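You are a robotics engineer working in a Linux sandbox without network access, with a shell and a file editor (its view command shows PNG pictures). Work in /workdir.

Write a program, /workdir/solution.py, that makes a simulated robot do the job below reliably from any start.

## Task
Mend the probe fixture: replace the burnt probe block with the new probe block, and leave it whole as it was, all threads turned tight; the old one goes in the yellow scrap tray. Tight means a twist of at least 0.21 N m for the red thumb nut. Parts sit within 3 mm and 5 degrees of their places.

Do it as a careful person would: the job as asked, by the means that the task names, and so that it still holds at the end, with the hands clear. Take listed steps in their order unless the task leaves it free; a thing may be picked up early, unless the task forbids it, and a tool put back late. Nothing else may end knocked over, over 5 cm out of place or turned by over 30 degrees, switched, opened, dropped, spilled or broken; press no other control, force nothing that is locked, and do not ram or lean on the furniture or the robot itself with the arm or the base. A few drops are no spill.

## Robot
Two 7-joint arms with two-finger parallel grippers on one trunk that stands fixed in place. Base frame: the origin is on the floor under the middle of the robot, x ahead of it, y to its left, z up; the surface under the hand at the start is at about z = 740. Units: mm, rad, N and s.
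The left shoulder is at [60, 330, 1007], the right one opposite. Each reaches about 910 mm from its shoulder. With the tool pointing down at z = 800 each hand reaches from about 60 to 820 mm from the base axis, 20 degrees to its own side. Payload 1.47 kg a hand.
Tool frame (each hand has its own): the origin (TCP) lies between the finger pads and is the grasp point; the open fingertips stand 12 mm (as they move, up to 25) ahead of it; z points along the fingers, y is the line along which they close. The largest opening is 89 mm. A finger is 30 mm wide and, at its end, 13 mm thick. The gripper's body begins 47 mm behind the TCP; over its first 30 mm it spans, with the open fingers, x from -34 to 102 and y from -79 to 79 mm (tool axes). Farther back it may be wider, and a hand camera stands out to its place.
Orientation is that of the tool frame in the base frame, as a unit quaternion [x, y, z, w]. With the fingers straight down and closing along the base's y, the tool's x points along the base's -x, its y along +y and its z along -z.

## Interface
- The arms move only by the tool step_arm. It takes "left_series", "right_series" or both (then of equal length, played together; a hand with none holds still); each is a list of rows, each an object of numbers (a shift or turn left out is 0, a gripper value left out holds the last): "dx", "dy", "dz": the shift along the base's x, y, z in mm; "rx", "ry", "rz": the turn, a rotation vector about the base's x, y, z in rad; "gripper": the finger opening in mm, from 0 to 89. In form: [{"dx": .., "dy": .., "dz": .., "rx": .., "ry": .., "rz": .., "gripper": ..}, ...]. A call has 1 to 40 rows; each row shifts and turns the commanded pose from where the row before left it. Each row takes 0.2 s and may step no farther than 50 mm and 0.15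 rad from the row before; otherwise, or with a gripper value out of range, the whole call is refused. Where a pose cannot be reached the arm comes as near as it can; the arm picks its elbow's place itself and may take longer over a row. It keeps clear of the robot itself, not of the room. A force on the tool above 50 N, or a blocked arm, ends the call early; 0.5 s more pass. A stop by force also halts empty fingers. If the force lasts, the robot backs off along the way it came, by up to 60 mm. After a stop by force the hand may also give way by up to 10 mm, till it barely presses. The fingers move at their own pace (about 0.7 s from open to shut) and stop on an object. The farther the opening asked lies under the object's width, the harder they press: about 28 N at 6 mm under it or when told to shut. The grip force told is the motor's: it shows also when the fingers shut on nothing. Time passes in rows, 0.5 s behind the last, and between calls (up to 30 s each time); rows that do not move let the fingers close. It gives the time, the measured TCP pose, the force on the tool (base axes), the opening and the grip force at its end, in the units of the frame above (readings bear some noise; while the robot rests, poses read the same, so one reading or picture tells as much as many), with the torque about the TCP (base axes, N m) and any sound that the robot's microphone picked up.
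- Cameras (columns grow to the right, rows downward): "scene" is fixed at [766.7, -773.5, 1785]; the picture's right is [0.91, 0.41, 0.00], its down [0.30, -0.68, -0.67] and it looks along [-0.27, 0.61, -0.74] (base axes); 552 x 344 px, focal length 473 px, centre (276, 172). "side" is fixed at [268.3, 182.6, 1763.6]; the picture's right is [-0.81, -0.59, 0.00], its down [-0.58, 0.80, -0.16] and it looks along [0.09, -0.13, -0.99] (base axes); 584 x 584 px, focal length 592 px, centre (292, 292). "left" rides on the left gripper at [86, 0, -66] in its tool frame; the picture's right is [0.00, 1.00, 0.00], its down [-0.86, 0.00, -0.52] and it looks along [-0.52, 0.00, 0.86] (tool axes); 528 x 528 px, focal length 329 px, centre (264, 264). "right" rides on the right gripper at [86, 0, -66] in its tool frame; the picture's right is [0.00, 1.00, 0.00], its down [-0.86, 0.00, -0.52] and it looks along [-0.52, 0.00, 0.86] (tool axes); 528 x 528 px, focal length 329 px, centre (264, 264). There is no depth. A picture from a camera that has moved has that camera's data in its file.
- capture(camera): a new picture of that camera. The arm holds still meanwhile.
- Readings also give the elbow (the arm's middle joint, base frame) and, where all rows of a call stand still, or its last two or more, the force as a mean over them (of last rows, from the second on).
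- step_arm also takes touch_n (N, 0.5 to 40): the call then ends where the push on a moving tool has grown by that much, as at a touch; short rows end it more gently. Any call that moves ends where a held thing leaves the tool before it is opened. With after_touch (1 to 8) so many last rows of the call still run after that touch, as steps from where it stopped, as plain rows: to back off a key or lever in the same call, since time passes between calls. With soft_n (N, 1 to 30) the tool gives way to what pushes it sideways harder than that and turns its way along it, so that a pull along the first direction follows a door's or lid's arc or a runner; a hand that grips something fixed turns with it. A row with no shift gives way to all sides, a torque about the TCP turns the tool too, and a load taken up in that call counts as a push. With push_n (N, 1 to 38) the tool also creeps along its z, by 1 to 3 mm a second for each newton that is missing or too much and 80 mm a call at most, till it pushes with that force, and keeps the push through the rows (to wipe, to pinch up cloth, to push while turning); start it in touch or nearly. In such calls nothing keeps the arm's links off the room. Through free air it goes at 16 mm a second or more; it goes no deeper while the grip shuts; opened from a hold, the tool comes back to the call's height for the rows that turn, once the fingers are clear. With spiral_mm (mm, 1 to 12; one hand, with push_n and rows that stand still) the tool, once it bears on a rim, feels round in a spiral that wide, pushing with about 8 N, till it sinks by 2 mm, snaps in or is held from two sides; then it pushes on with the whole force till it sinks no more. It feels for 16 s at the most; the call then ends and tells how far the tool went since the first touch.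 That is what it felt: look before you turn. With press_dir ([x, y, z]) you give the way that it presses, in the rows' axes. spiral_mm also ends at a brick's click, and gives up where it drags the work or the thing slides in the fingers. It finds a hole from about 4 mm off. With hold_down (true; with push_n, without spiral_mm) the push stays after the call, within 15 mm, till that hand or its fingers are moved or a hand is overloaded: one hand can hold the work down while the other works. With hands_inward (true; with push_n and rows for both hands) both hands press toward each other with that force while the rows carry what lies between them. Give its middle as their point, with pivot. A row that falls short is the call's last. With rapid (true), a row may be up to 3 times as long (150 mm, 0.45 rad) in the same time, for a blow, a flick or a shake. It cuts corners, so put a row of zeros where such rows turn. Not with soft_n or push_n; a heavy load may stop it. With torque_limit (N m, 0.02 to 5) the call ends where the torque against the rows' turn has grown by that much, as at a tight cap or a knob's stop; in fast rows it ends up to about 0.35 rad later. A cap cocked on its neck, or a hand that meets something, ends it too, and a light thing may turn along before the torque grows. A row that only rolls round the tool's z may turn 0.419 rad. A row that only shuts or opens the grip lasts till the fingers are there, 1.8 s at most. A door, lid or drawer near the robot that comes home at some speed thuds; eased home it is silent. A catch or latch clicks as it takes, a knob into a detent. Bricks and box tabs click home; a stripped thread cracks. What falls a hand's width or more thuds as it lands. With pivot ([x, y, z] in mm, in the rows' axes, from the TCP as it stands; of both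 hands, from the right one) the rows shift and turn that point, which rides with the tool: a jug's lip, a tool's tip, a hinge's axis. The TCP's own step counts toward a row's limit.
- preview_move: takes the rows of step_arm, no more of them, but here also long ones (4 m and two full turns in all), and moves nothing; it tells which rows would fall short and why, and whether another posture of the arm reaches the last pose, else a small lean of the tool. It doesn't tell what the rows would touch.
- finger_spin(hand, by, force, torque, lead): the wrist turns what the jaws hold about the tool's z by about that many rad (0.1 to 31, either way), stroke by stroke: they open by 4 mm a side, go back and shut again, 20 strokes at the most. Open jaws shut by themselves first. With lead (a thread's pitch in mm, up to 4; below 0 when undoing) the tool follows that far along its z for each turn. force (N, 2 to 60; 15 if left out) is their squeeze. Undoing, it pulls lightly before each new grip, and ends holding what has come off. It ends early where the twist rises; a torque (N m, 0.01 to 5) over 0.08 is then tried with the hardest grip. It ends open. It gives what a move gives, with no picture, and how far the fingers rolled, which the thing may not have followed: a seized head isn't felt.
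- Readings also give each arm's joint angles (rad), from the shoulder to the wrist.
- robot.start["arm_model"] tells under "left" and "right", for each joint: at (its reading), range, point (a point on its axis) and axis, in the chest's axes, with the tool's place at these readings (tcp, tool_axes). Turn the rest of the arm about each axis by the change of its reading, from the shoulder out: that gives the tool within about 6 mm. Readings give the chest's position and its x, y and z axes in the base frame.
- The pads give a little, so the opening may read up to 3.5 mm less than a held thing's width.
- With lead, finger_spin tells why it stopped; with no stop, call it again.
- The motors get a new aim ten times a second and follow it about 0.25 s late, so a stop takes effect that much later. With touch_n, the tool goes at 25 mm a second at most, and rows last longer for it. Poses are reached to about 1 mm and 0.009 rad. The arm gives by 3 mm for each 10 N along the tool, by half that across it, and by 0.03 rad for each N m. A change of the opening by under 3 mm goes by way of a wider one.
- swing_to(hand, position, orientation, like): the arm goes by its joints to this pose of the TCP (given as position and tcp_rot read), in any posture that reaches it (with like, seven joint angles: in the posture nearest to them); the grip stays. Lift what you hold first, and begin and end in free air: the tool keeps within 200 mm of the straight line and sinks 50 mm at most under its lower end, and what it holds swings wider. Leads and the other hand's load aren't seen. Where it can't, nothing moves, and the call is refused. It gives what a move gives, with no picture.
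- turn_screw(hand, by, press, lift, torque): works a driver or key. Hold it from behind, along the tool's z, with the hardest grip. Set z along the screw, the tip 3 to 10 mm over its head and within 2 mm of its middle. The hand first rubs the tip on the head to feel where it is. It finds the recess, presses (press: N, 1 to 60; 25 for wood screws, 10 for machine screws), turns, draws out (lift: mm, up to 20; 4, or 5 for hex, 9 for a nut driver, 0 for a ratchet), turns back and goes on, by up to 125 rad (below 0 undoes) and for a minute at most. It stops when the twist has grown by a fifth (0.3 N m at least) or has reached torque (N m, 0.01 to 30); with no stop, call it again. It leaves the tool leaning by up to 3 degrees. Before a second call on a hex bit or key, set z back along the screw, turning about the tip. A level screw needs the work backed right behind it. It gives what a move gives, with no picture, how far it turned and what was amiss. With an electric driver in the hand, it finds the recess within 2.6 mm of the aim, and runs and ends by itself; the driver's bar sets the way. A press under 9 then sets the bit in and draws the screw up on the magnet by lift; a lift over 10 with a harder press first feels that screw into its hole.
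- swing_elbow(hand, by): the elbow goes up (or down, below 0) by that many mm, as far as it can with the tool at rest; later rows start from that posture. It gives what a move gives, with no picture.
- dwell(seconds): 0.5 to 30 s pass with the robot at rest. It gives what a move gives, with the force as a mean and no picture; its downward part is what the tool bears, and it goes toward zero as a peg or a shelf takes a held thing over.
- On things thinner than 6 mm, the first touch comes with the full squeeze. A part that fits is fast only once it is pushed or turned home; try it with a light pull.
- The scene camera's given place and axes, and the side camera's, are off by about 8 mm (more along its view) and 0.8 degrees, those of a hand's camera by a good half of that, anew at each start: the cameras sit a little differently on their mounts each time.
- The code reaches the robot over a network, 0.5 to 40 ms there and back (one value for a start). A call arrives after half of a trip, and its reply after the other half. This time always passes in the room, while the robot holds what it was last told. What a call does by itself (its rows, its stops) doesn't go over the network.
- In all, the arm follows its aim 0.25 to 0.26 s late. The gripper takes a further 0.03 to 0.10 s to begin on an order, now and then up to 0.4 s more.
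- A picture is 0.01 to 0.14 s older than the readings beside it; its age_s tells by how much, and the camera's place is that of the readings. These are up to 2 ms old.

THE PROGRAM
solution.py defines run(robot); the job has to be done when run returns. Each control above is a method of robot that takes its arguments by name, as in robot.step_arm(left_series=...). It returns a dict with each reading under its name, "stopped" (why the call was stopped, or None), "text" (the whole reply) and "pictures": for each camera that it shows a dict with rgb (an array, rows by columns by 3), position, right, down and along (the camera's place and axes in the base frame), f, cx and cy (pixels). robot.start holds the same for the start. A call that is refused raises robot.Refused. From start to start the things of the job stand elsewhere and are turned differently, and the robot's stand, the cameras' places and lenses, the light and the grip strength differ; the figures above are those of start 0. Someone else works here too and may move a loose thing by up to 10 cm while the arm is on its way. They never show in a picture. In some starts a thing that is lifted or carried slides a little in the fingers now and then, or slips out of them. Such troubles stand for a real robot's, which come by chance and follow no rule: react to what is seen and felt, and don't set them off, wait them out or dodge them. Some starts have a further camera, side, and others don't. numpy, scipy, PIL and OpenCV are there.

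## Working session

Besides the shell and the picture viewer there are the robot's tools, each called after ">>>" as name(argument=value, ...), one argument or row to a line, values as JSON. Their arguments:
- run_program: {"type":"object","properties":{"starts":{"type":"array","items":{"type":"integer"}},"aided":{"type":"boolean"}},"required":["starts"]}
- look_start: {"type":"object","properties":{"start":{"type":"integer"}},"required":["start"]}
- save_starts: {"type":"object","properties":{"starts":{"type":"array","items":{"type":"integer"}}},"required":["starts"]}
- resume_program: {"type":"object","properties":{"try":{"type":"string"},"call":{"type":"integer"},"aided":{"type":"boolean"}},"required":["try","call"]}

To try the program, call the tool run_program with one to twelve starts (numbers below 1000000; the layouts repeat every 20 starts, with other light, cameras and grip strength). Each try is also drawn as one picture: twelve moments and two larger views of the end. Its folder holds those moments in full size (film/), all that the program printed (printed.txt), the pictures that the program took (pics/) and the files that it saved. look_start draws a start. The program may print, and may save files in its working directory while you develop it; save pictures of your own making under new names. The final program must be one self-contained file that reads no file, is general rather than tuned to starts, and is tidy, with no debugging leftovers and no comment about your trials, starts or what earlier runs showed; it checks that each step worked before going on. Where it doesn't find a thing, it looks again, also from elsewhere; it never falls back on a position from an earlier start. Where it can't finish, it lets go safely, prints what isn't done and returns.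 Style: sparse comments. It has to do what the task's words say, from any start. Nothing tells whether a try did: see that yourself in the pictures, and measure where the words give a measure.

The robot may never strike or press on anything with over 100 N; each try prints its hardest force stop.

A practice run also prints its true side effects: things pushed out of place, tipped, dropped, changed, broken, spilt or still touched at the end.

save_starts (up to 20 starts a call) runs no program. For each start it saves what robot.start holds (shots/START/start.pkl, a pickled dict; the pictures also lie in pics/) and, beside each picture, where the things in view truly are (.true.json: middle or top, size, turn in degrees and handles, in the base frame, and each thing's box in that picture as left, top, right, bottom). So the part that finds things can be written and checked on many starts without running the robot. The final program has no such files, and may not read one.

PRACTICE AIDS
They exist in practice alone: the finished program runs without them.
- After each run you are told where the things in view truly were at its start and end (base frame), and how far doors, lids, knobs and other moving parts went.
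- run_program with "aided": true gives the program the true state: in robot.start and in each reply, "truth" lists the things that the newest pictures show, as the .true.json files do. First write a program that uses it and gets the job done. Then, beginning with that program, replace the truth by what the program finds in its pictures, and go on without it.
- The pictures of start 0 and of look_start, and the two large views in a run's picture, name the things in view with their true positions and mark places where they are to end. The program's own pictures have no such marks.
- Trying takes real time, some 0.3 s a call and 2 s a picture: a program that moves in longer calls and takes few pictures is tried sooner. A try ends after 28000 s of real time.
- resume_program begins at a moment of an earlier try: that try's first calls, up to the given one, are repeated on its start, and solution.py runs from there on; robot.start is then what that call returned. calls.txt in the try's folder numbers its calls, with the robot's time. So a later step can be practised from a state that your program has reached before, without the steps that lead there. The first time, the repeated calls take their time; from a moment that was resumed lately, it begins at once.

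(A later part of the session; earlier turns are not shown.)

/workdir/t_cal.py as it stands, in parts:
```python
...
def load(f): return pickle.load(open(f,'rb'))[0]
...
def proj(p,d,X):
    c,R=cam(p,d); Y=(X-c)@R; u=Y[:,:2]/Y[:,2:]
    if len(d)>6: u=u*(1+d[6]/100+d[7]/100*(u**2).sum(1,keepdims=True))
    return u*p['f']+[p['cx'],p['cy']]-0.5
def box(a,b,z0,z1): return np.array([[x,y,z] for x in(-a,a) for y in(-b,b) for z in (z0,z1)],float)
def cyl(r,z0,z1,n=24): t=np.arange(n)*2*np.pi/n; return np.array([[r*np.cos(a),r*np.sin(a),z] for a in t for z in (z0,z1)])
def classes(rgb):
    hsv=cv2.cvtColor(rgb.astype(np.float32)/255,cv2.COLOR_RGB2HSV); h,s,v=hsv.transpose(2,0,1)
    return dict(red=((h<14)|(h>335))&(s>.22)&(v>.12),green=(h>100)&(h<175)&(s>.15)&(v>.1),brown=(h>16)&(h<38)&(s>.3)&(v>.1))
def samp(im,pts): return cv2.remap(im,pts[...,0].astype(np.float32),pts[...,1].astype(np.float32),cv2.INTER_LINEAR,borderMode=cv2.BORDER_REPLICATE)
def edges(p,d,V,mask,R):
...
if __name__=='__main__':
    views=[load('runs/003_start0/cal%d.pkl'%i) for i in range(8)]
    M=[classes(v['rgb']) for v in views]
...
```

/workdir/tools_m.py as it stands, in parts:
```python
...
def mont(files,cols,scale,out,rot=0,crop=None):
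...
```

```bash
cd /workdir; cat > t2.py <<'E'
from t_cal import *
from PIL import Image
d=np.load('my/cal0r.npy')
def rect(f,z,c=(447.5,19.85),half=(90,125),k=4):
    p=load(f); xs=np.arange(-half[0],half[0],1/k); ys=np.arange(-half[1],half[1],1/k)
    Y,X=np.meshgrid(ys,xs); P=np.c_[X.ravel()+c[0],Y.ravel()+c[1],np.full(X.size,z)]
    uv=proj(p,d,P).reshape(*X.shape,2); im=samp(p['rgb'],uv).copy()
    for i in range(0,im.shape[0],10*k): im[i,::3]=(0,255,255) 
    for j in range((half[1]%10)*k,im.shape[1],10*k): im[::3,j]=(0,255,255)
    return im
a=rect('runs/009_start0/poc2.pkl',790,k=3); b=rect('runs/009_start0/poc0.pkl',798,k=3)
c=rect('runs/007_start0/old1.pkl',812,k=3); e=rect('runs/007_start0/plate0.pkl',822,k=3)
Image.fromarray(np.vstack([np.hstack([a,b]),np.hstack([c,e])])).save('my/a.png')
p=load('runs/003_start0/cal1.pkl'); print(p['rgb'][172:196:1,160].T); print(p['rgb'][76:92:1,160].T)
E
python3 t2.py
```

```text
[[ 59  58  57  57  58  57  53  52  51  46  45  41  43  75  75  72  70  71  70  68  71  69  69  68]
 [ 45  44  44  43  44  45  47  54  63  63  63  62  68 106 107 104 103 104 102 100 103 101 101 100]
 [ 29  29  29  29  29  29  29  34  40  38  39  38  45  83  85  82  80  80  79  78  81  79  78  76]]
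[[ 75  68  77  76 108  70  59  68  84  88 109 117 122 122 120 120]
 [ 74  69  80  82 116  80  71  79  86  76  86  89  94  94  93  93]
 [ 72  68  82  86 121  87  80  89  89  64  60  58  64  64  63  64]]
```

View /workdir/my/a.png

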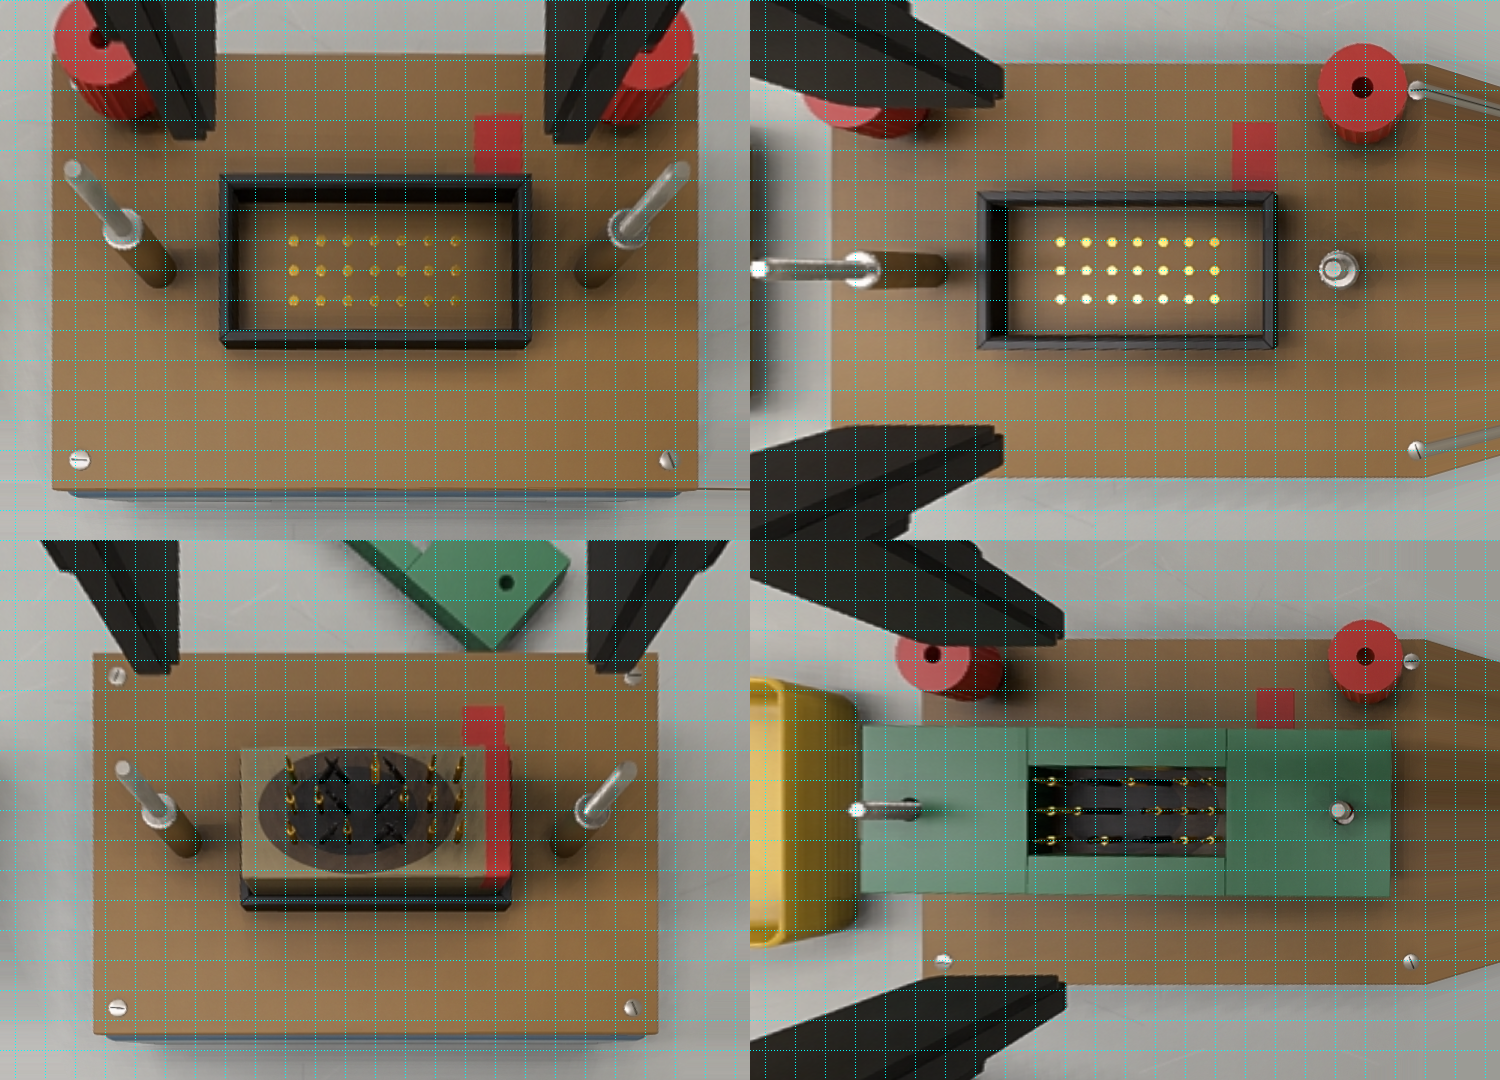

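```bash
cd /workdir; sed -i 's/green=(h>100)&(h<175)/green=(h>70)\&(h<180)/' t_cal.py; cat > t3.py <<'E'
from t_cal import *
views=[load('runs/003_start0/cal%d.pkl'%i) for i in range(8)]+[load('runs/004_start0/n0.pkl')]
M=[classes(v['rgb']) for v in views]
def model(x):
    g=x[8:]; o=np.array([447+g[0],20+g[1],790])
    return [('green',box(28+g[2],88+g[3],22+g[4],32)+o+[g[12],g[13],0]),('brown',box(73+g[5],108+g[6],-4+g[7],0+g[11])+o),('red',cyl(14+g[8],39+g[9],51+g[10])+o+[0,72,0]),('red',cyl(14+g[8],39+g[9],51+g[10])+o+[0,-72,0])]
for name,fixed in (('all',[]),('nodist',[6,7]),('nodist,z',[6,7,19,12]),('k only',[6,19,12]),('f only',[7,19,12])):
    x=np.zeros(22); x[:6]=np.load('my/cal0r.npy')[:6]; w=np.full(22,.02); w[fixed]=1e3
    for R in (6,3,3):
        E=[[edges(v,x[:8],V,m[c],R) for c,V in model(x)] for v,m in zip(views,M)]
        def res(x,split=False):
            out=[[((proj(v,x[:8],V[I]*(1-T)+V[J]*T)-q)*N).sum(1) for (c,V),(I,J,T,q,N) in zip(model(x),e)] for v,e in zip(views,E)]
            return out if split else np.r_[np.concatenate(sum(out,[])),x*w]
        r=least_squares(res,x,loss='soft_l1',f_scale=.3); x=r.x
    print(name,x[:8],x[8:],np.median(np.abs(res(x))).round(3),round(r.cost,1))
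E
python3 t3.py; cat > t4.py <<'E'
import pickle,json,numpy as np,cv2
from t_cal import proj,samp
for s in range(20):
    d=pickle.load(open(f'shots/{s}/start.pkl','rb'))
    p=d['pictures']['left']; im=p['rgb'].astype(np.float32)
    T={t['name']:t for t in json.load(open(f'shots/{s}/pics/000_left.true.json'))['things']}
    hsv=cv2.cvtColor(im/255,cv2.COLOR_RGB2HSV)
    m=(hsv[...,1]<.25)&(hsv[...,2]>.25); m[330:]=0
    g=np.median(im[m],0); w=im/g*g.mean()
    hsv=cv2.cvtColor(cv2.blur(w,(3,3))/255,cv2.COLOR_RGB2HSV)
    out=[]
    if 'new probe block' in T:
        b=T['new probe block']; c=np.array(b['centre']); a=np.radians(b['yaw']); u=np.array([np.cos(a),np.sin(a),0])
        uv=proj(p,np.zeros(6),c[None]+[0,0,4])[0].astype(int)
        if 0<uv[1]<528:
            H=hsv[max(0,uv[1]-8):uv[1]+8,uv[0]-8:uv[0]+8].reshape(-1,3); H=H[H[:,2]>np.percentile(H[:,2],60)]; out.append(np.median(H,0).round(2))
    print(s,g,(g/g[1]).round(2),'tablesat',np.percentile(hsv[...,1][m],[50,90,98]).round(3),*out)
E
python3 t4.py
```

```text
all [ 1.223  1.605  4.416 -0.461  0.484  0.42  -0.354 -0.244] [ 0.523 -0.143 -0.088  0.045  0.892  0.203  0.367  2.183 -0.038  0.701  0.047 -1.093 -0.028  0.016] 0.153 89.1
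nodist [ 1.218  1.412  3.899 -0.614  0.485  0.41  -0.    -0.   ] [ 0.521 -0.145 -0.1   -0.005  0.752 -0.021  0.09  -0.13  -0.04   0.585 -0.072 -0.857 -0.028  0.011] 0.163 94.9
nodist,z [ 1.223  1.393  3.585 -0.807  0.48   0.412  0.    -0.   ] [ 0.517 -0.151 -0.025 -0.001  0.    -0.272 -0.13  -3.186 -0.034  0.92   0.22  -0.    -0.027  0.045] 0.179 118.3
k only [ 1.222  1.387  3.59  -0.815  0.48   0.412  0.    -0.018] [ 0.517 -0.151 -0.026  0.     0.    -0.27  -0.126 -3.162 -0.034  0.925  0.221 -0.    -0.027  0.045] 0.18 118.1
f only [ 1.224  1.364  3.545 -0.831  0.478  0.412  0.037 -0.   ] [ 0.517 -0.151 -0.029 -0.006  0.    -0.284 -0.146 -3.237 -0.034  0.908  0.202 -0.    -0.027  0.044] 0.179 118.1
0 [131. 132. 126.] [0.99 1.   0.95] tablesat [0.009 0.023 0.162] [36.81  0.2   0.5 ]
1 [140. 135. 121.] [1.04 1.   0.9 ] tablesat [0.015 0.058 0.119] [38.11  0.21  0.54]
2 [157. 149. 140.] [1.05 1.   0.94] tablesat [0.012 0.051 0.142] [37.2   0.17  0.67]
3 [132. 130. 121.] [1.02 1.   0.93] tablesat [0.009 0.022 0.147] [38.06  0.19  0.49]
4 [111. 110. 103.] [1.01 1.   0.94] tablesat [0.014 0.038 0.113] [35.91  0.21  0.43]
5 [144. 134. 124.] [1.07 1.   0.93] tablesat [0.01  0.039 0.076] [37.96  0.22  0.49]
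6 [160. 161. 152.] [0.99 1.   0.94] tablesat [0.009 0.024 0.145] [36.68  0.17  0.64]
7 [166. 162. 145.] [1.02 1.   0.9 ] tablesat [0.011 0.028 0.082] [38.19  0.19  0.61]
8 [143. 142. 132.] [1.01 1.   0.93] tablesat [0.012 0.031 0.164] [38.79  0.2   0.54]
9 [138. 139. 134.] [0.99 1.   0.96] tablesat [0.01  0.028 0.163] [37.76  0.2   0.56]
10 [126. 128. 122.] [0.98 1.   0.95] tablesat [0.011 0.032 0.192] [41.42  0.19  0.52]
11 [140. 138. 127.] [1.01 1.   0.92] tablesat [0.012 0.021 0.048] [35.88  0.2   0.55]
12 [129. 121. 107.] [1.07 1.   0.88] tablesat [0.01  0.031 0.088] [37.79  0.2   0.47]
13 [113. 115. 114.] [0.98 1.   0.99] tablesat [0.009 0.025 0.164] [36.42  0.26  0.39]
14 [132. 133. 129.] [0.99 1.   0.97] tablesat [0.01  0.032 0.098] [38.38  0.2   0.53]
15 [138. 140. 137.] [0.99 1.   0.98] tablesat [0.011 0.028 0.171] [36.91  0.21  0.55]
16 [147. 142. 127.] [1.04 1.   0.89] tablesat [0.01  0.033 0.109] [40.14  0.2   0.57]
17 [167. 156. 142.] [1.07 1.   0.91] tablesat [0.009 0.045 0.247]
18 [131. 137. 128.] [0.96 1.   0.93] tablesat [0.01  0.023 0.151] [35.57  0.21  0.5 ]
19 [135. 140. 134.] [0.96 1.   0.96] tablesat [0.011 0.039 0.17 ] [35.96  0.23  0.5 ]
```

```bash
cd /workdir; cat > t5.py <<'E'
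from t_cal import *
from PIL import Image
fs=['009_start0/old5','009_start0/old6','007_start0/old0','007_start0/old3','009_start0/new0','009_start0/new3','009_start0/new4','009_start0/new5']
rows=[[],[],[]]
for f in fs:
    p=load('runs/'+f+'.pkl'); im=p['rgb'].astype(np.float32)
    g=np.array([131,132,126.]) if 'new' in f else np.median(load('runs/009_start0/plate4.pkl')['rgb'][0:60,200:400].reshape(-1,3),0)
    w=cv2.GaussianBlur(im/g*g.mean(),(0,0),0.7).astype(np.float32)[120:460,150:380]
    hsv=cv2.cvtColor(w/255,cv2.COLOR_RGB2HSV); h=(hsv[...,0]+30)%360-30
    rows[0].append(w.clip(0,255).astype(np.uint8))
    rows[1].append(cv2.applyColorMap(np.clip((h-10)/50*255,0,255).astype(np.uint8),cv2.COLORMAP_JET)[...,::-1])
    rows[2].append(cv2.applyColorMap(np.clip(hsv[...,1]/.8*255,0,255).astype(np.uint8),cv2.COLORMAP_JET)[...,::-1])
Image.fromarray(np.vstack([np.hstack(r) for r in rows])).save('my/a.png')
E
python3 t5.py
```

```text
(no output)
```

View /workdir/my/a.png

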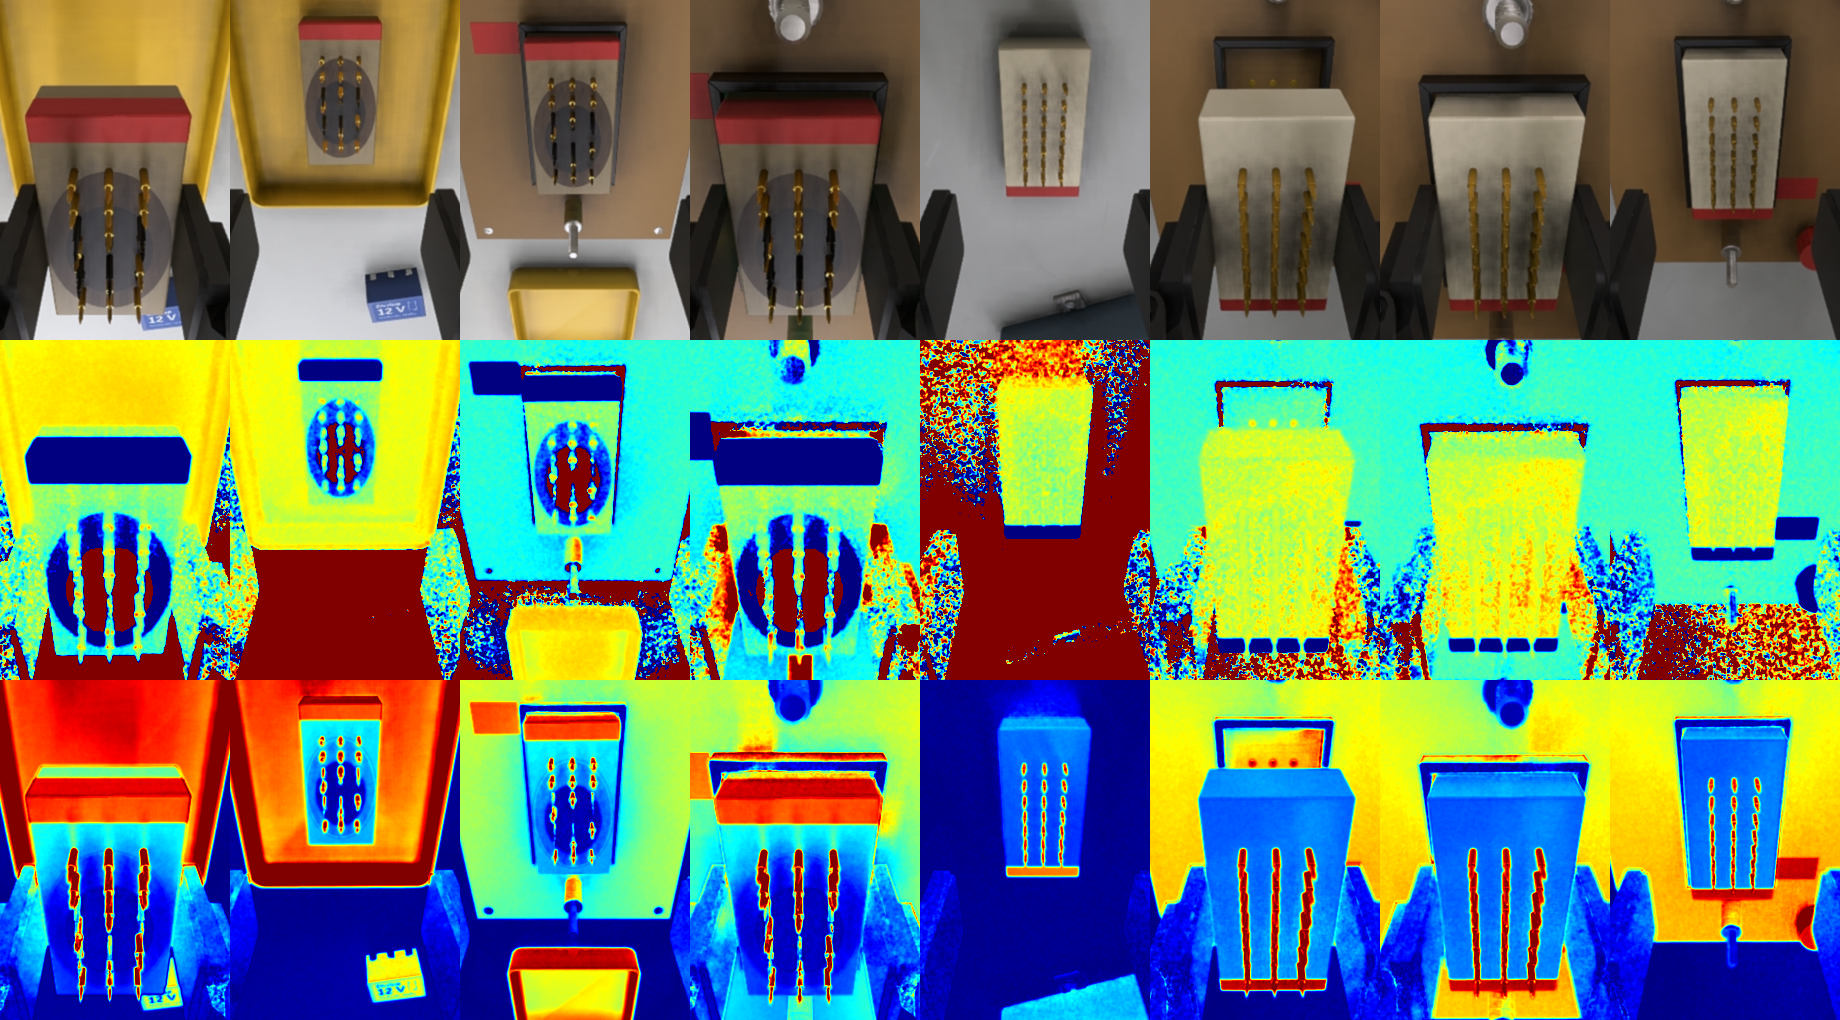

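```bash
cd /workdir && ls && cat lib_explore.py && cat t_cal.py && cat tools_m.py && cat solution.py
```

```text
lib_explore.py
my
pics
runs
shots
solution.py
start0
t2.py
t3.py
t4.py
t5.py
t_cal.py
tools_m.py
tools_mont.py
tools_sum.py
import numpy as np, time, pickle
from scipy.spatial.transform import Rotation as Rot
from PIL import Image
np.set_printoptions(suppress=True, precision=3, linewidth=200)
DOWN = np.diag([-1.0, 1.0, -1.0])
def rz(a): return Rot.from_euler('z', a).as_matrix()
def wrap(a): return (a + np.pi) % (2 * np.pi) - np.pi

class Arm:
    def __init__(s, robot, hand, state):
        s.r, s.h, s.st = robot, hand, state
        s.sign = 1 if hand == 'right' else -1
        s.shoulder = np.array([60.0, -330.0 * s.sign])
        s.watch = ()
        s.sync()
    def read(s, k): return s.st[s.h + '_' + k]
    @property
    def pos(s): return np.array(s.read('position'), float)
    @property
    def rot(s): return Rot.from_quat(s.read('tcp_rot')).as_matrix()
    def az(s, p): d = np.array(p[:2]) - s.shoulder; return np.arctan2(d[1], d[0])
    def wrist(s, p, yaw): return wrap(s.sign * (s.az(p) - yaw) - np.pi)
    def yaw_at(s, p, w): return s.az(p) - s.sign * (w + np.pi)
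    @property
    def yaw(s):
        R = s.rot; y = np.arctan2(-R[1, 0], -R[0, 0])
        ref = s.yaw_at(s.pos, s.read('joint angles')[6])
        return ref + wrap(y - ref)
    def sync(s): s.p, s.y, s.R = s.pos, s.yaw, s.rot
    def call(s, name, **k):
        o = getattr(s.r, name)(**k); s.reply = o
        s.st.update({a: b for a, b in o.items() if a != 'pictures'})
        return o
    def rows(s, rows, **k): return s.call('step_arm', **{s.h + '_series': rows}, **k)
    def go(s, p=None, yaw=None, grip=None, step=40, turn=None, rest=0, **k):
        p = s.p if p is None else np.array(p, float)
        yaw = s.y if yaw is None else s.yaw_at(p, s.wrist(p, yaw))
        d = p - s.p
        if turn is None: turn = 0.14 if np.linalg.norm(d) > 0.01 else 0.4
        n = int(max(1, np.ceil(np.linalg.norm(d) / step), np.ceil(abs(yaw - s.y) / turn)))
        lean = Rot.from_matrix(s.R @ (rz(s.y) @ DOWN).T).as_rotvec()
        rows = []; R = s.R
        for i in range(1, n + 1):
            R2 = Rot.from_rotvec(lean * (1 - i / n)).as_matrix() @ rz(s.y + (yaw - s.y) * i / n) @ DOWN
            w = Rot.from_matrix(R2 @ R.T).as_rotvec(); R = R2
            rows.append(dict(zip(('dx','dy','dz','rx','ry','rz'), map(float, np.r_[d / n, w]))))
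        if grip is not None: rows[0]['gripper'] = float(grip)
        rows += [{'dx': 0}] * rest
        for i in range(0, len(rows), 40):
            o = s.rows(rows[i:i + 40], **k)
            if o['stopped']: break
        s.p, s.y, s.R = p, yaw, R
        if o['stopped'] or 'push_n' in k or 'soft_n' in k: s.sync()
        return o
    def exact(s, p, yaw=None, tol=0.35):
        p = np.array(p, float); s.go(p, yaw)
        for i in range(4):
            e = p - s.pos
            if np.abs(e).max() < tol: break
            s.go(s.p + 0.7 * e)
    def show(s, tag=''):
        ex = [l[:110] for l in s.reply['text'].split('\n') if not l.startswith(('left_','right_','chest','time_s','stops so')) and 'joints allow' not in l]
        print(tag, 't', s.st['time_s'], s.read('position'), 'yaw %.3f' % s.yaw, 'F', s.read('ft_force'), 'M', s.read('moment'), 'op', s.read('opening'), s.read('gripper_force'), 'q3 %.2f q7 %.2f' % (s.read('joint angles')[2], s.read('joint angles')[6]), *ex)
    def snap(s, name):
        o = s.r.capture(camera=s.h); p = o['pictures'][s.h]
        Image.fromarray(p['rgb']).save(name + '.png')
        pickle.dump((p, dict(s.st), o.get('truth')), open(name + '.pkl', 'wb'))
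        for t in o.get('truth', []):
            if any(n in t['name'] for n in s.watch): print('      truth', t['name'], t.get('centre'), t['yaw'], t.get('tilt'), t.get('foot_top_z'))
def arms(robot):
    st = {a: b for a, b in robot.start.items() if a != 'pictures'}
    return Arm(robot, 'left', st), Arm(robot, 'right', st)
PI=np.pi
import numpy as np, pickle, cv2
from scipy.spatial.transform import Rotation as Rot
from scipy.optimize import least_squares
np.set_printoptions(suppress=True, precision=3, linewidth=200)
def load(f): return pickle.load(open(f,'rb'))[0]
def cam(p,d):
    R=np.c_[p['right'],p['down'],p['along']]; u,_,v=np.linalg.svd(R); R=u@v
    return p['position']+R@d[:3], R@Rot.from_rotvec(d[3:6]/200).as_matrix()
def proj(p,d,X):
    c,R=cam(p,d); Y=(X-c)@R; u=Y[:,:2]/Y[:,2:]
    if len(d)>6: u=u*(1+d[6]/100+d[7]/100*(u**2).sum(1,keepdims=True))
    return u*p['f']+[p['cx'],p['cy']]-0.5
def box(a,b,z0,z1): return np.array([[x,y,z] for x in(-a,a) for y in(-b,b) for z in (z0,z1)],float)
def cyl(r,z0,z1,n=24): t=np.arange(n)*2*np.pi/n; return np.array([[r*np.cos(a),r*np.sin(a),z] for a in t for z in (z0,z1)])
def classes(rgb):
    hsv=cv2.cvtColor(rgb.astype(np.float32)/255,cv2.COLOR_RGB2HSV); h,s,v=hsv.transpose(2,0,1)
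    return dict(red=((h<14)|(h>335))&(s>.22)&(v>.12),green=(h>70)&(h<180)&(s>.15)&(v>.1),brown=(h>16)&(h<38)&(s>.3)&(v>.1))
def samp(im,pts): return cv2.remap(im,pts[...,0].astype(np.float32),pts[...,1].astype(np.float32),cv2.INTER_LINEAR,borderMode=cv2.BORDER_REPLICATE)
def edges(p,d,V,mask,R):
    uv=proj(p,d,V); hull=cv2.convexHull(uv.astype(np.float32),returnPoints=False).ravel(); c=uv[hull].mean(0)
    I,J,T=[],[],[]
    for i,j in zip(hull,np.roll(hull,-1)):
        n=max(1,int(np.linalg.norm(uv[i]-uv[j])/5))
        for k in range(n): I.append(i);J.append(j);T.append((k+.5)/n)
    I,J,T=np.array(I),np.array(J),np.array(T)[:,None]
    q=proj(p,d,V[I]*(1-T)+V[J]*T); e=uv[J]-uv[I]; N=np.c_[e[:,1],-e[:,0]]/np.linalg.norm(e,axis=1)[:,None]; N*=np.sign(((q-c)*N).sum(1))[:,None]
    s=np.arange(-R-3,R+3.01,.5); P=q[:,None]+s[None,:,None]*N[:,None]
    m=samp(mask.astype(np.float32),P); img=p['rgb'].astype(np.float32)
    cs=np.cumsum(np.c_[np.zeros(len(m)),m],1); k=np.arange(6,len(s)-6)
    sc=(cs[:,k]-cs[:,k-6]-(cs[:,k+7]-cs[:,k+1]))/6; b=(sc-0.01*np.abs(s[k])).argmax(1); ok=sc[np.arange(len(b)),b]>.7
    q=q+s[k][b][:,None]*N
    s2=np.arange(-3,3.01,.25); C=samp(img,q[:,None]+s2[None,:,None]*N[:,None]); a=C[:,:3].mean(1); o=C[:,-3:].mean(1)
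    al=np.clip(((C-o[:,None])*(a-o)[:,None]).sum(2)/(((a-o)**2).sum(1)[:,None]+1e-6),0,1)
    q=q+((al.sum(1)-al[:,0]/2-al[:,-1]/2)*.25-3)[:,None]*N
    ok&=(q>4).all(1)&(q<523).all(1)&(o.max(1)>45)
    return I[ok],J[ok],T[ok],q[ok],N[ok]
if __name__=='__main__':
    views=[load('runs/003_start0/cal%d.pkl'%i) for i in range(8)]
    M=[classes(v['rgb']) for v in views]
    def model(x):
        g=x[8:]; o=np.array([447+g[0],20+g[1],790])
        return [('green',box(28+g[2],88+g[3],22+g[4],32)+o),('brown',box(75+g[5],110+g[6],-6+g[7],0+g[11])+o),('red',cyl(14+g[8],38+g[9],51+g[10])+o+[0,72,0]),('red',cyl(14+g[8],38+g[9],51+g[10])+o+[0,-72,0])]
    x=np.zeros(20)
    for R in (20,14,10,6,3,3):
        E=[[edges(v,x[:8],V,m[c],R) for c,V in model(x)] for v,m in zip(views,M)]
        def res(x,split=False):
            out=[[((proj(v,x[:8],V[I]*(1-T)+V[J]*T)-q)*N).sum(1) for (c,V),(I,J,T,q,N) in zip(model(x),e)] for v,e in zip(views,E)]
            return out if split else np.r_[np.concatenate(sum(out,[])),x*0.02]
        x=least_squares(res,x,loss='cauchy',f_scale=max(.4,R/6)).x
        print(R,x[:8],x[8:],np.median(np.abs(res(x))))
    for o in res(x,True): print([(len(r),round(float(np.median(r)),2),round(float(np.median(abs(r))),2)) for r in o if len(r)])
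    np.save('my/cal0r.npy',x[:8])
import sys
from PIL import Image, ImageDraw
def mont(files,cols,scale,out,rot=0,crop=None):
    ims=[]
    for f in files:
        im=Image.open(f).convert('RGB')
        if crop: im=im.crop(crop)
        if rot: im=im.rotate(rot)
        im=im.resize((int(im.width*scale),int(im.height*scale)),Image.LANCZOS)
        ImageDraw.Draw(im).text((3,3),f[-28:],fill=(255,0,255))
        ims.append(im)
    w=max(i.width for i in ims);h=max(i.height for i in ims)
    M=Image.new('RGB',(w*cols,h*((len(ims)+cols-1)//cols)))
    for i,im in enumerate(ims): M.paste(im,((i%cols)*w,(i//cols)*h))
    M.save(out)
if __name__=='__main__':
    mont(sys.argv[4:],int(sys.argv[1]),float(sys.argv[2]),sys.argv[3])
import numpy as np, time, pickle
from scipy.spatial.transform import Rotation as Rot
from PIL import Image
np.set_printoptions(suppress=True, precision=3, linewidth=200)
DOWN = np.diag([-1.0, 1.0, -1.0])
def rz(a): return Rot.from_euler('z', a).as_matrix()
def wrap(a): return (a + np.pi) % (2 * np.pi) - np.pi

class Arm:
    def __init__(s, robot, hand, state):
        s.r, s.h, s.st = robot, hand, state
        s.sign = 1 if hand == 'right' else -1
        s.shoulder = np.array([60.0, -330.0 * s.sign])
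        s.watch = ()
        s.sync()
    def read(s, k): return s.st[s.h + '_' + k]
    @property
    def pos(s): return np.array(s.read('position'), float)
    @property
    def rot(s): return Rot.from_quat(s.read('tcp_rot')).as_matrix()
    def az(s, p): d = np.array(p[:2]) - s.shoulder; return np.arctan2(d[1], d[0])
    def wrist(s, p, yaw): return wrap(s.sign * (s.az(p) - yaw) - np.pi)
    def yaw_at(s, p, w): return s.az(p) - s.sign * (w + np.pi)
    @property
    def yaw(s):
        R = s.rot; y = np.arctan2(-R[1, 0], -R[0, 0])
        ref = s.yaw_at(s.pos, s.read('joint angles')[6])
        return ref + wrap(y - ref)
    def sync(s): s.p, s.y, s.R = s.pos, s.yaw, s.rot
    def call(s, name, **k):
        o = getattr(s.r, name)(**k); s.reply = o
        s.st.update({a: b for a, b in o.items() if a != 'pictures'})
        return o
    def rows(s, rows, **k): return s.call('step_arm', **{s.h + '_series': rows}, **k)
    def go(s, p=None, yaw=None, grip=None, step=40, turn=None, rest=0, **k):
        p = s.p if p is None else np.array(p, float)
        yaw = s.y if yaw is None else s.yaw_at(p, s.wrist(p, yaw))
        d = p - s.p
        if turn is None: turn = 0.14 if np.linalg.norm(d) > 0.01 else 0.4
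        n = int(max(1, np.ceil(np.linalg.norm(d) / step), np.ceil(abs(yaw - s.y) / turn)))
        lean = Rot.from_matrix(s.R @ (rz(s.y) @ DOWN).T).as_rotvec()
        rows = []; R = s.R
        for i in range(1, n + 1):
            R2 = Rot.from_rotvec(lean * (1 - i / n)).as_matrix() @ rz(s.y + (yaw - s.y) * i / n) @ DOWN
            w = Rot.from_matrix(R2 @ R.T).as_rotvec(); R = R2
            rows.append(dict(zip(('dx','dy','dz','rx','ry','rz'), map(float, np.r_[d / n, w]))))
        if grip is not None: rows[0]['gripper'] = float(grip)
        rows += [{'dx': 0}] * rest
        for i in range(0, len(rows), 40):
            o = s.rows(rows[i:i + 40], **k)
            if o['stopped']: break
        s.p, s.y, s.R = p, yaw, R
        if o['stopped'] or 'push_n' in k or 'soft_n' in k: s.sync()
        return o
    def exact(s, p, yaw=None, tol=0.35):
        p = np.array(p, float); s.go(p, yaw)
        for i in range(4):
            e = p - s.pos
            if np.abs(e).max() < tol: break
            s.go(s.p + 0.7 * e)
    def show(s, tag=''):
        ex = [l[:110] for l in s.reply['text'].split('\n') if not l.startswith(('left_','right_','chest','time_s','stops so')) and 'joints allow' not in l]
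        print(tag, 't', s.st['time_s'], s.read('position'), 'yaw %.3f' % s.yaw, 'F', s.read('ft_force'), 'M', s.read('moment'), 'op', s.read('opening'), s.read('gripper_force'), 'q3 %.2f q7 %.2f' % (s.read('joint angles')[2], s.read('joint angles')[6]), *ex)
    def snap(s, name):
        o = s.r.capture(camera=s.h); p = o['pictures'][s.h]
        Image.fromarray(p['rgb']).save(name + '.png')
        pickle.dump((p, dict(s.st), o.get('truth')), open(name + '.pkl', 'wb'))
        for t in o.get('truth', []):
            if any(n in t['name'] for n in s.watch): print('      truth', t['name'], t.get('centre'), t['yaw'], t.get('tilt'), t.get('foot_top_z'))
def arms(robot):
    st = {a: b for a, b in robot.start.items() if a != 'pictures'}
    return Arm(robot, 'left', st), Arm(robot, 'right', st)
PI=np.pi

def run(robot):
    L,a = arms(robot); a.watch=[]
    L.go([380,330,1080],PI/2)
    x,y=447,-52; z=852.5
    def tr():
        o=robot.capture(camera='right')
        return [(t['yaw']) for t in o['truth'] if 'nut' in t['name'] and abs(t['centre'][1]-y)<5]
    a.go([x,y,900],a.yaw_at([x,y],0),grip=38); a.exact([x,y,z]); a.go(grip=20,rest=2); print(tr(), a.read('opening'),a.read('gripper_force'))
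    for lim in (0.3,0.2,0.15,0.1):
        y0=a.yaw
        a.go(None,a.y+0.1,turn=0.02,torque_limit=lim); print('undo',lim,'%.3f'%(a.yaw-y0),a.read('moment')[2],tr(),bool(a.reply['stopped']))
    a.go(None,a.y+0.4); print(tr())
    for lim in (0.06,0.1,0.15,0.2,0.25,0.3,0.35,0.45):
        y0=a.yaw
        a.go(None,a.y-0.7,turn=0.02,torque_limit=lim); print('do',lim,'%.3f'%(a.yaw-y0),a.read('moment')[2],tr(),bool(a.reply['stopped']))
        a.go(grip=38,rest=1); a.go([x,y,z],a.yaw_at([x,y],0)); a.go(grip=20,rest=2)
    a.go(None,a.y+1.3); print(tr())
    a.go(grip=38,rest=1)
    for tq in (0.1,0.2,0.25,0.3,0.35,0.4,0.5,0.6,0.8,1.0,1.5):
        a.go([x,y,z],a.yaw_at([x,y],-1.0))
        a.call('finger_spin',hand='right',by=2.0,force=25,lead=1.0,torque=tq); a.sync(); print(tq,a.st['time_s'],'%.2f'%a.yaw,a.reply['text'].split('1.0]]')[-1].replace('\n',' | ')[-150:],tr())
    a.go([x,y,900])
```

```bash
cd /workdir && ls runs runs/* | head -150; cat shots/0/pics/000_scene.true.json | head -120
```

```text
runs:
002_start0
003_start0
004_start0
005_start0
006_start0
007_start0
008_start0
009_start0
010_start0
011_start0
012_start0
013_start0

runs/002_start0:
blk1.pkl
blk1.png
calls.txt
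film
film.png
fix1.pkl
fix1.png
fix2.pkl
fix2.png
fix3.pkl
fix3.png
fix4.pkl
fix4.png
leaf1.pkl
leaf1.png
leaf2.pkl
leaf2.png
leaf3.pkl
leaf3.png
pics
printed.txt
solution.py

runs/003_start0:
cal0.pkl
cal0.png
cal1.pkl
cal1.png
cal2.pkl
cal2.png
cal3.pkl
cal3.png
cal4.pkl
cal4.png
cal5.pkl
cal5.png
cal6.pkl
cal6.png
cal7.pkl
cal7.png
calls.txt
film
film.png
fing0.pkl
fing0.png
fing14.pkl
fing14.png
fing28.pkl
fing28.png
fing44.pkl
fing44.png
fing56.pkl
fing56.png
fing70.pkl
fing70.png
fing89.pkl
fing89.png
pics
printed.txt
solution.py

runs/004_start0:
calls.txt
film
film.png
n0.pkl
n0.png
n1.pkl
n1.png
pics
printed.txt
s0.pkl
s0.png
s1.pkl
s1.png
s2.pkl
s2.png
s3.pkl
s3.png
s4.pkl
s4.png
s5.pkl
s5.png
solution.py

runs/005_start0:
calls.txt
film
film.png
lift.pkl
lift.png
lift2.pkl
lift2.png
pics
printed.txt
s0.pkl
s0.png
solution.py

runs/006_start0:
calls.txt
film
film.png
parked.pkl
parked.png
parked2.pkl
parked2.png
pics
plate0.pkl
plate0.png
printed.txt
solution.py
x.pkl
x.png

runs/007_start0:
calls.txt
film
film.png
old0.pkl
old0.png
old1.pkl
old1.png
old2.pkl
old2.png
old3.pkl
old3.png
old4.pkl
old4.png
old5.pkl
old5.png
old6.pkl
old6.png
parked.pkl
parked.png
{"time_s": 0.0, "things": [{"name": "new probe block", "centre": [496.0, 316.0, 758.0], "size": [90.0, 44.0, 36.0], "yaw": 66.0, "tilt": 0, "foot_top_z": [740.0, 775.0], "box": [324, 117, 354, 141]}, {"name": "guard plate", "centre": [447.0, 20.0, 817.0], "size": [176.0, 56.0, 10.0], "yaw": -90.0, "tilt": 0, "foot_top_z": [812.0, 822.0], "box": [266, 148, 310, 200]}, {"name": "red thumb nut", "centre": [447.0, 92.0, 832.0], "size": [28.0, 28.0, 19.0], "yaw": -90.0, "tilt": 0, "foot_top_z": [822.0, 841.0], "box": [294, 146, 304, 157]}, {"name": "red thumb nut", "centre": [447.0, -52.0, 832.0], "size": [28.0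, 28.0, 19.0], "yaw": -90.0, "tilt": 0, "foot_top_z": [822.0, 841.0], "box": [272, 182, 283, 193]}, {"name": "burnt probe block", "centre": [447.0, 20.0, 808.0], "size": [90.0, 44.0, 36.0], "yaw": -90.0, "tilt": 0, "foot_top_z": [790.0, 825.0], "box": [280, 164, 297, 182]}, {"name": "scrap tray", "top": [447.0, -260.0, 744.0], "size": [154.0, 124.0], "yaw": -90.0}, {"name": "yellow scrap tray", "centre": [447.0, -260.0, 754.0], "size": [160.0, 130.0, 28.0], "yaw": -90.0, "tilt": 0, "foot_top_z": [740.0, 768.0], "box": [205, 232, 279, 305]}, {"name": "leaflet", "centre": [733.0, 12.0, 873.0], "size": [420.0, 193.0, 265.0], "yaw": -106.0, "tilt": 0, "foot_top_z": [740.0, 1005.0], "box": [308, 123, 469, 304]}]}
```

```bash
cd /workdir && ls start0/pics pics | head -30; python3 -c "
from tools_m import mont
mont(['start0/pics/000_scene.png','start0/pics/000_side.png','start0/pics/000_left.png','start0/pics/000_right.png'],2,1.3,'my/a.png')
mont(['runs/002_start0/fix1.png','runs/002_start0/fix2.png','runs/002_start0/blk1.png','runs/005_start0/lift.png','runs/007_start0/parked.png','runs/007_start0/plate1.png','runs/009_start0/poc0.png','runs/009_start0/new1.png','runs/009_start0/new3.png'],3,1,'my/b.png')
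"
```

```text
pics:

start0/pics:
000_left.json
000_left.png
000_right.json
000_right.png
000_scene.json
000_scene.png
000_side.json
000_side.png
```

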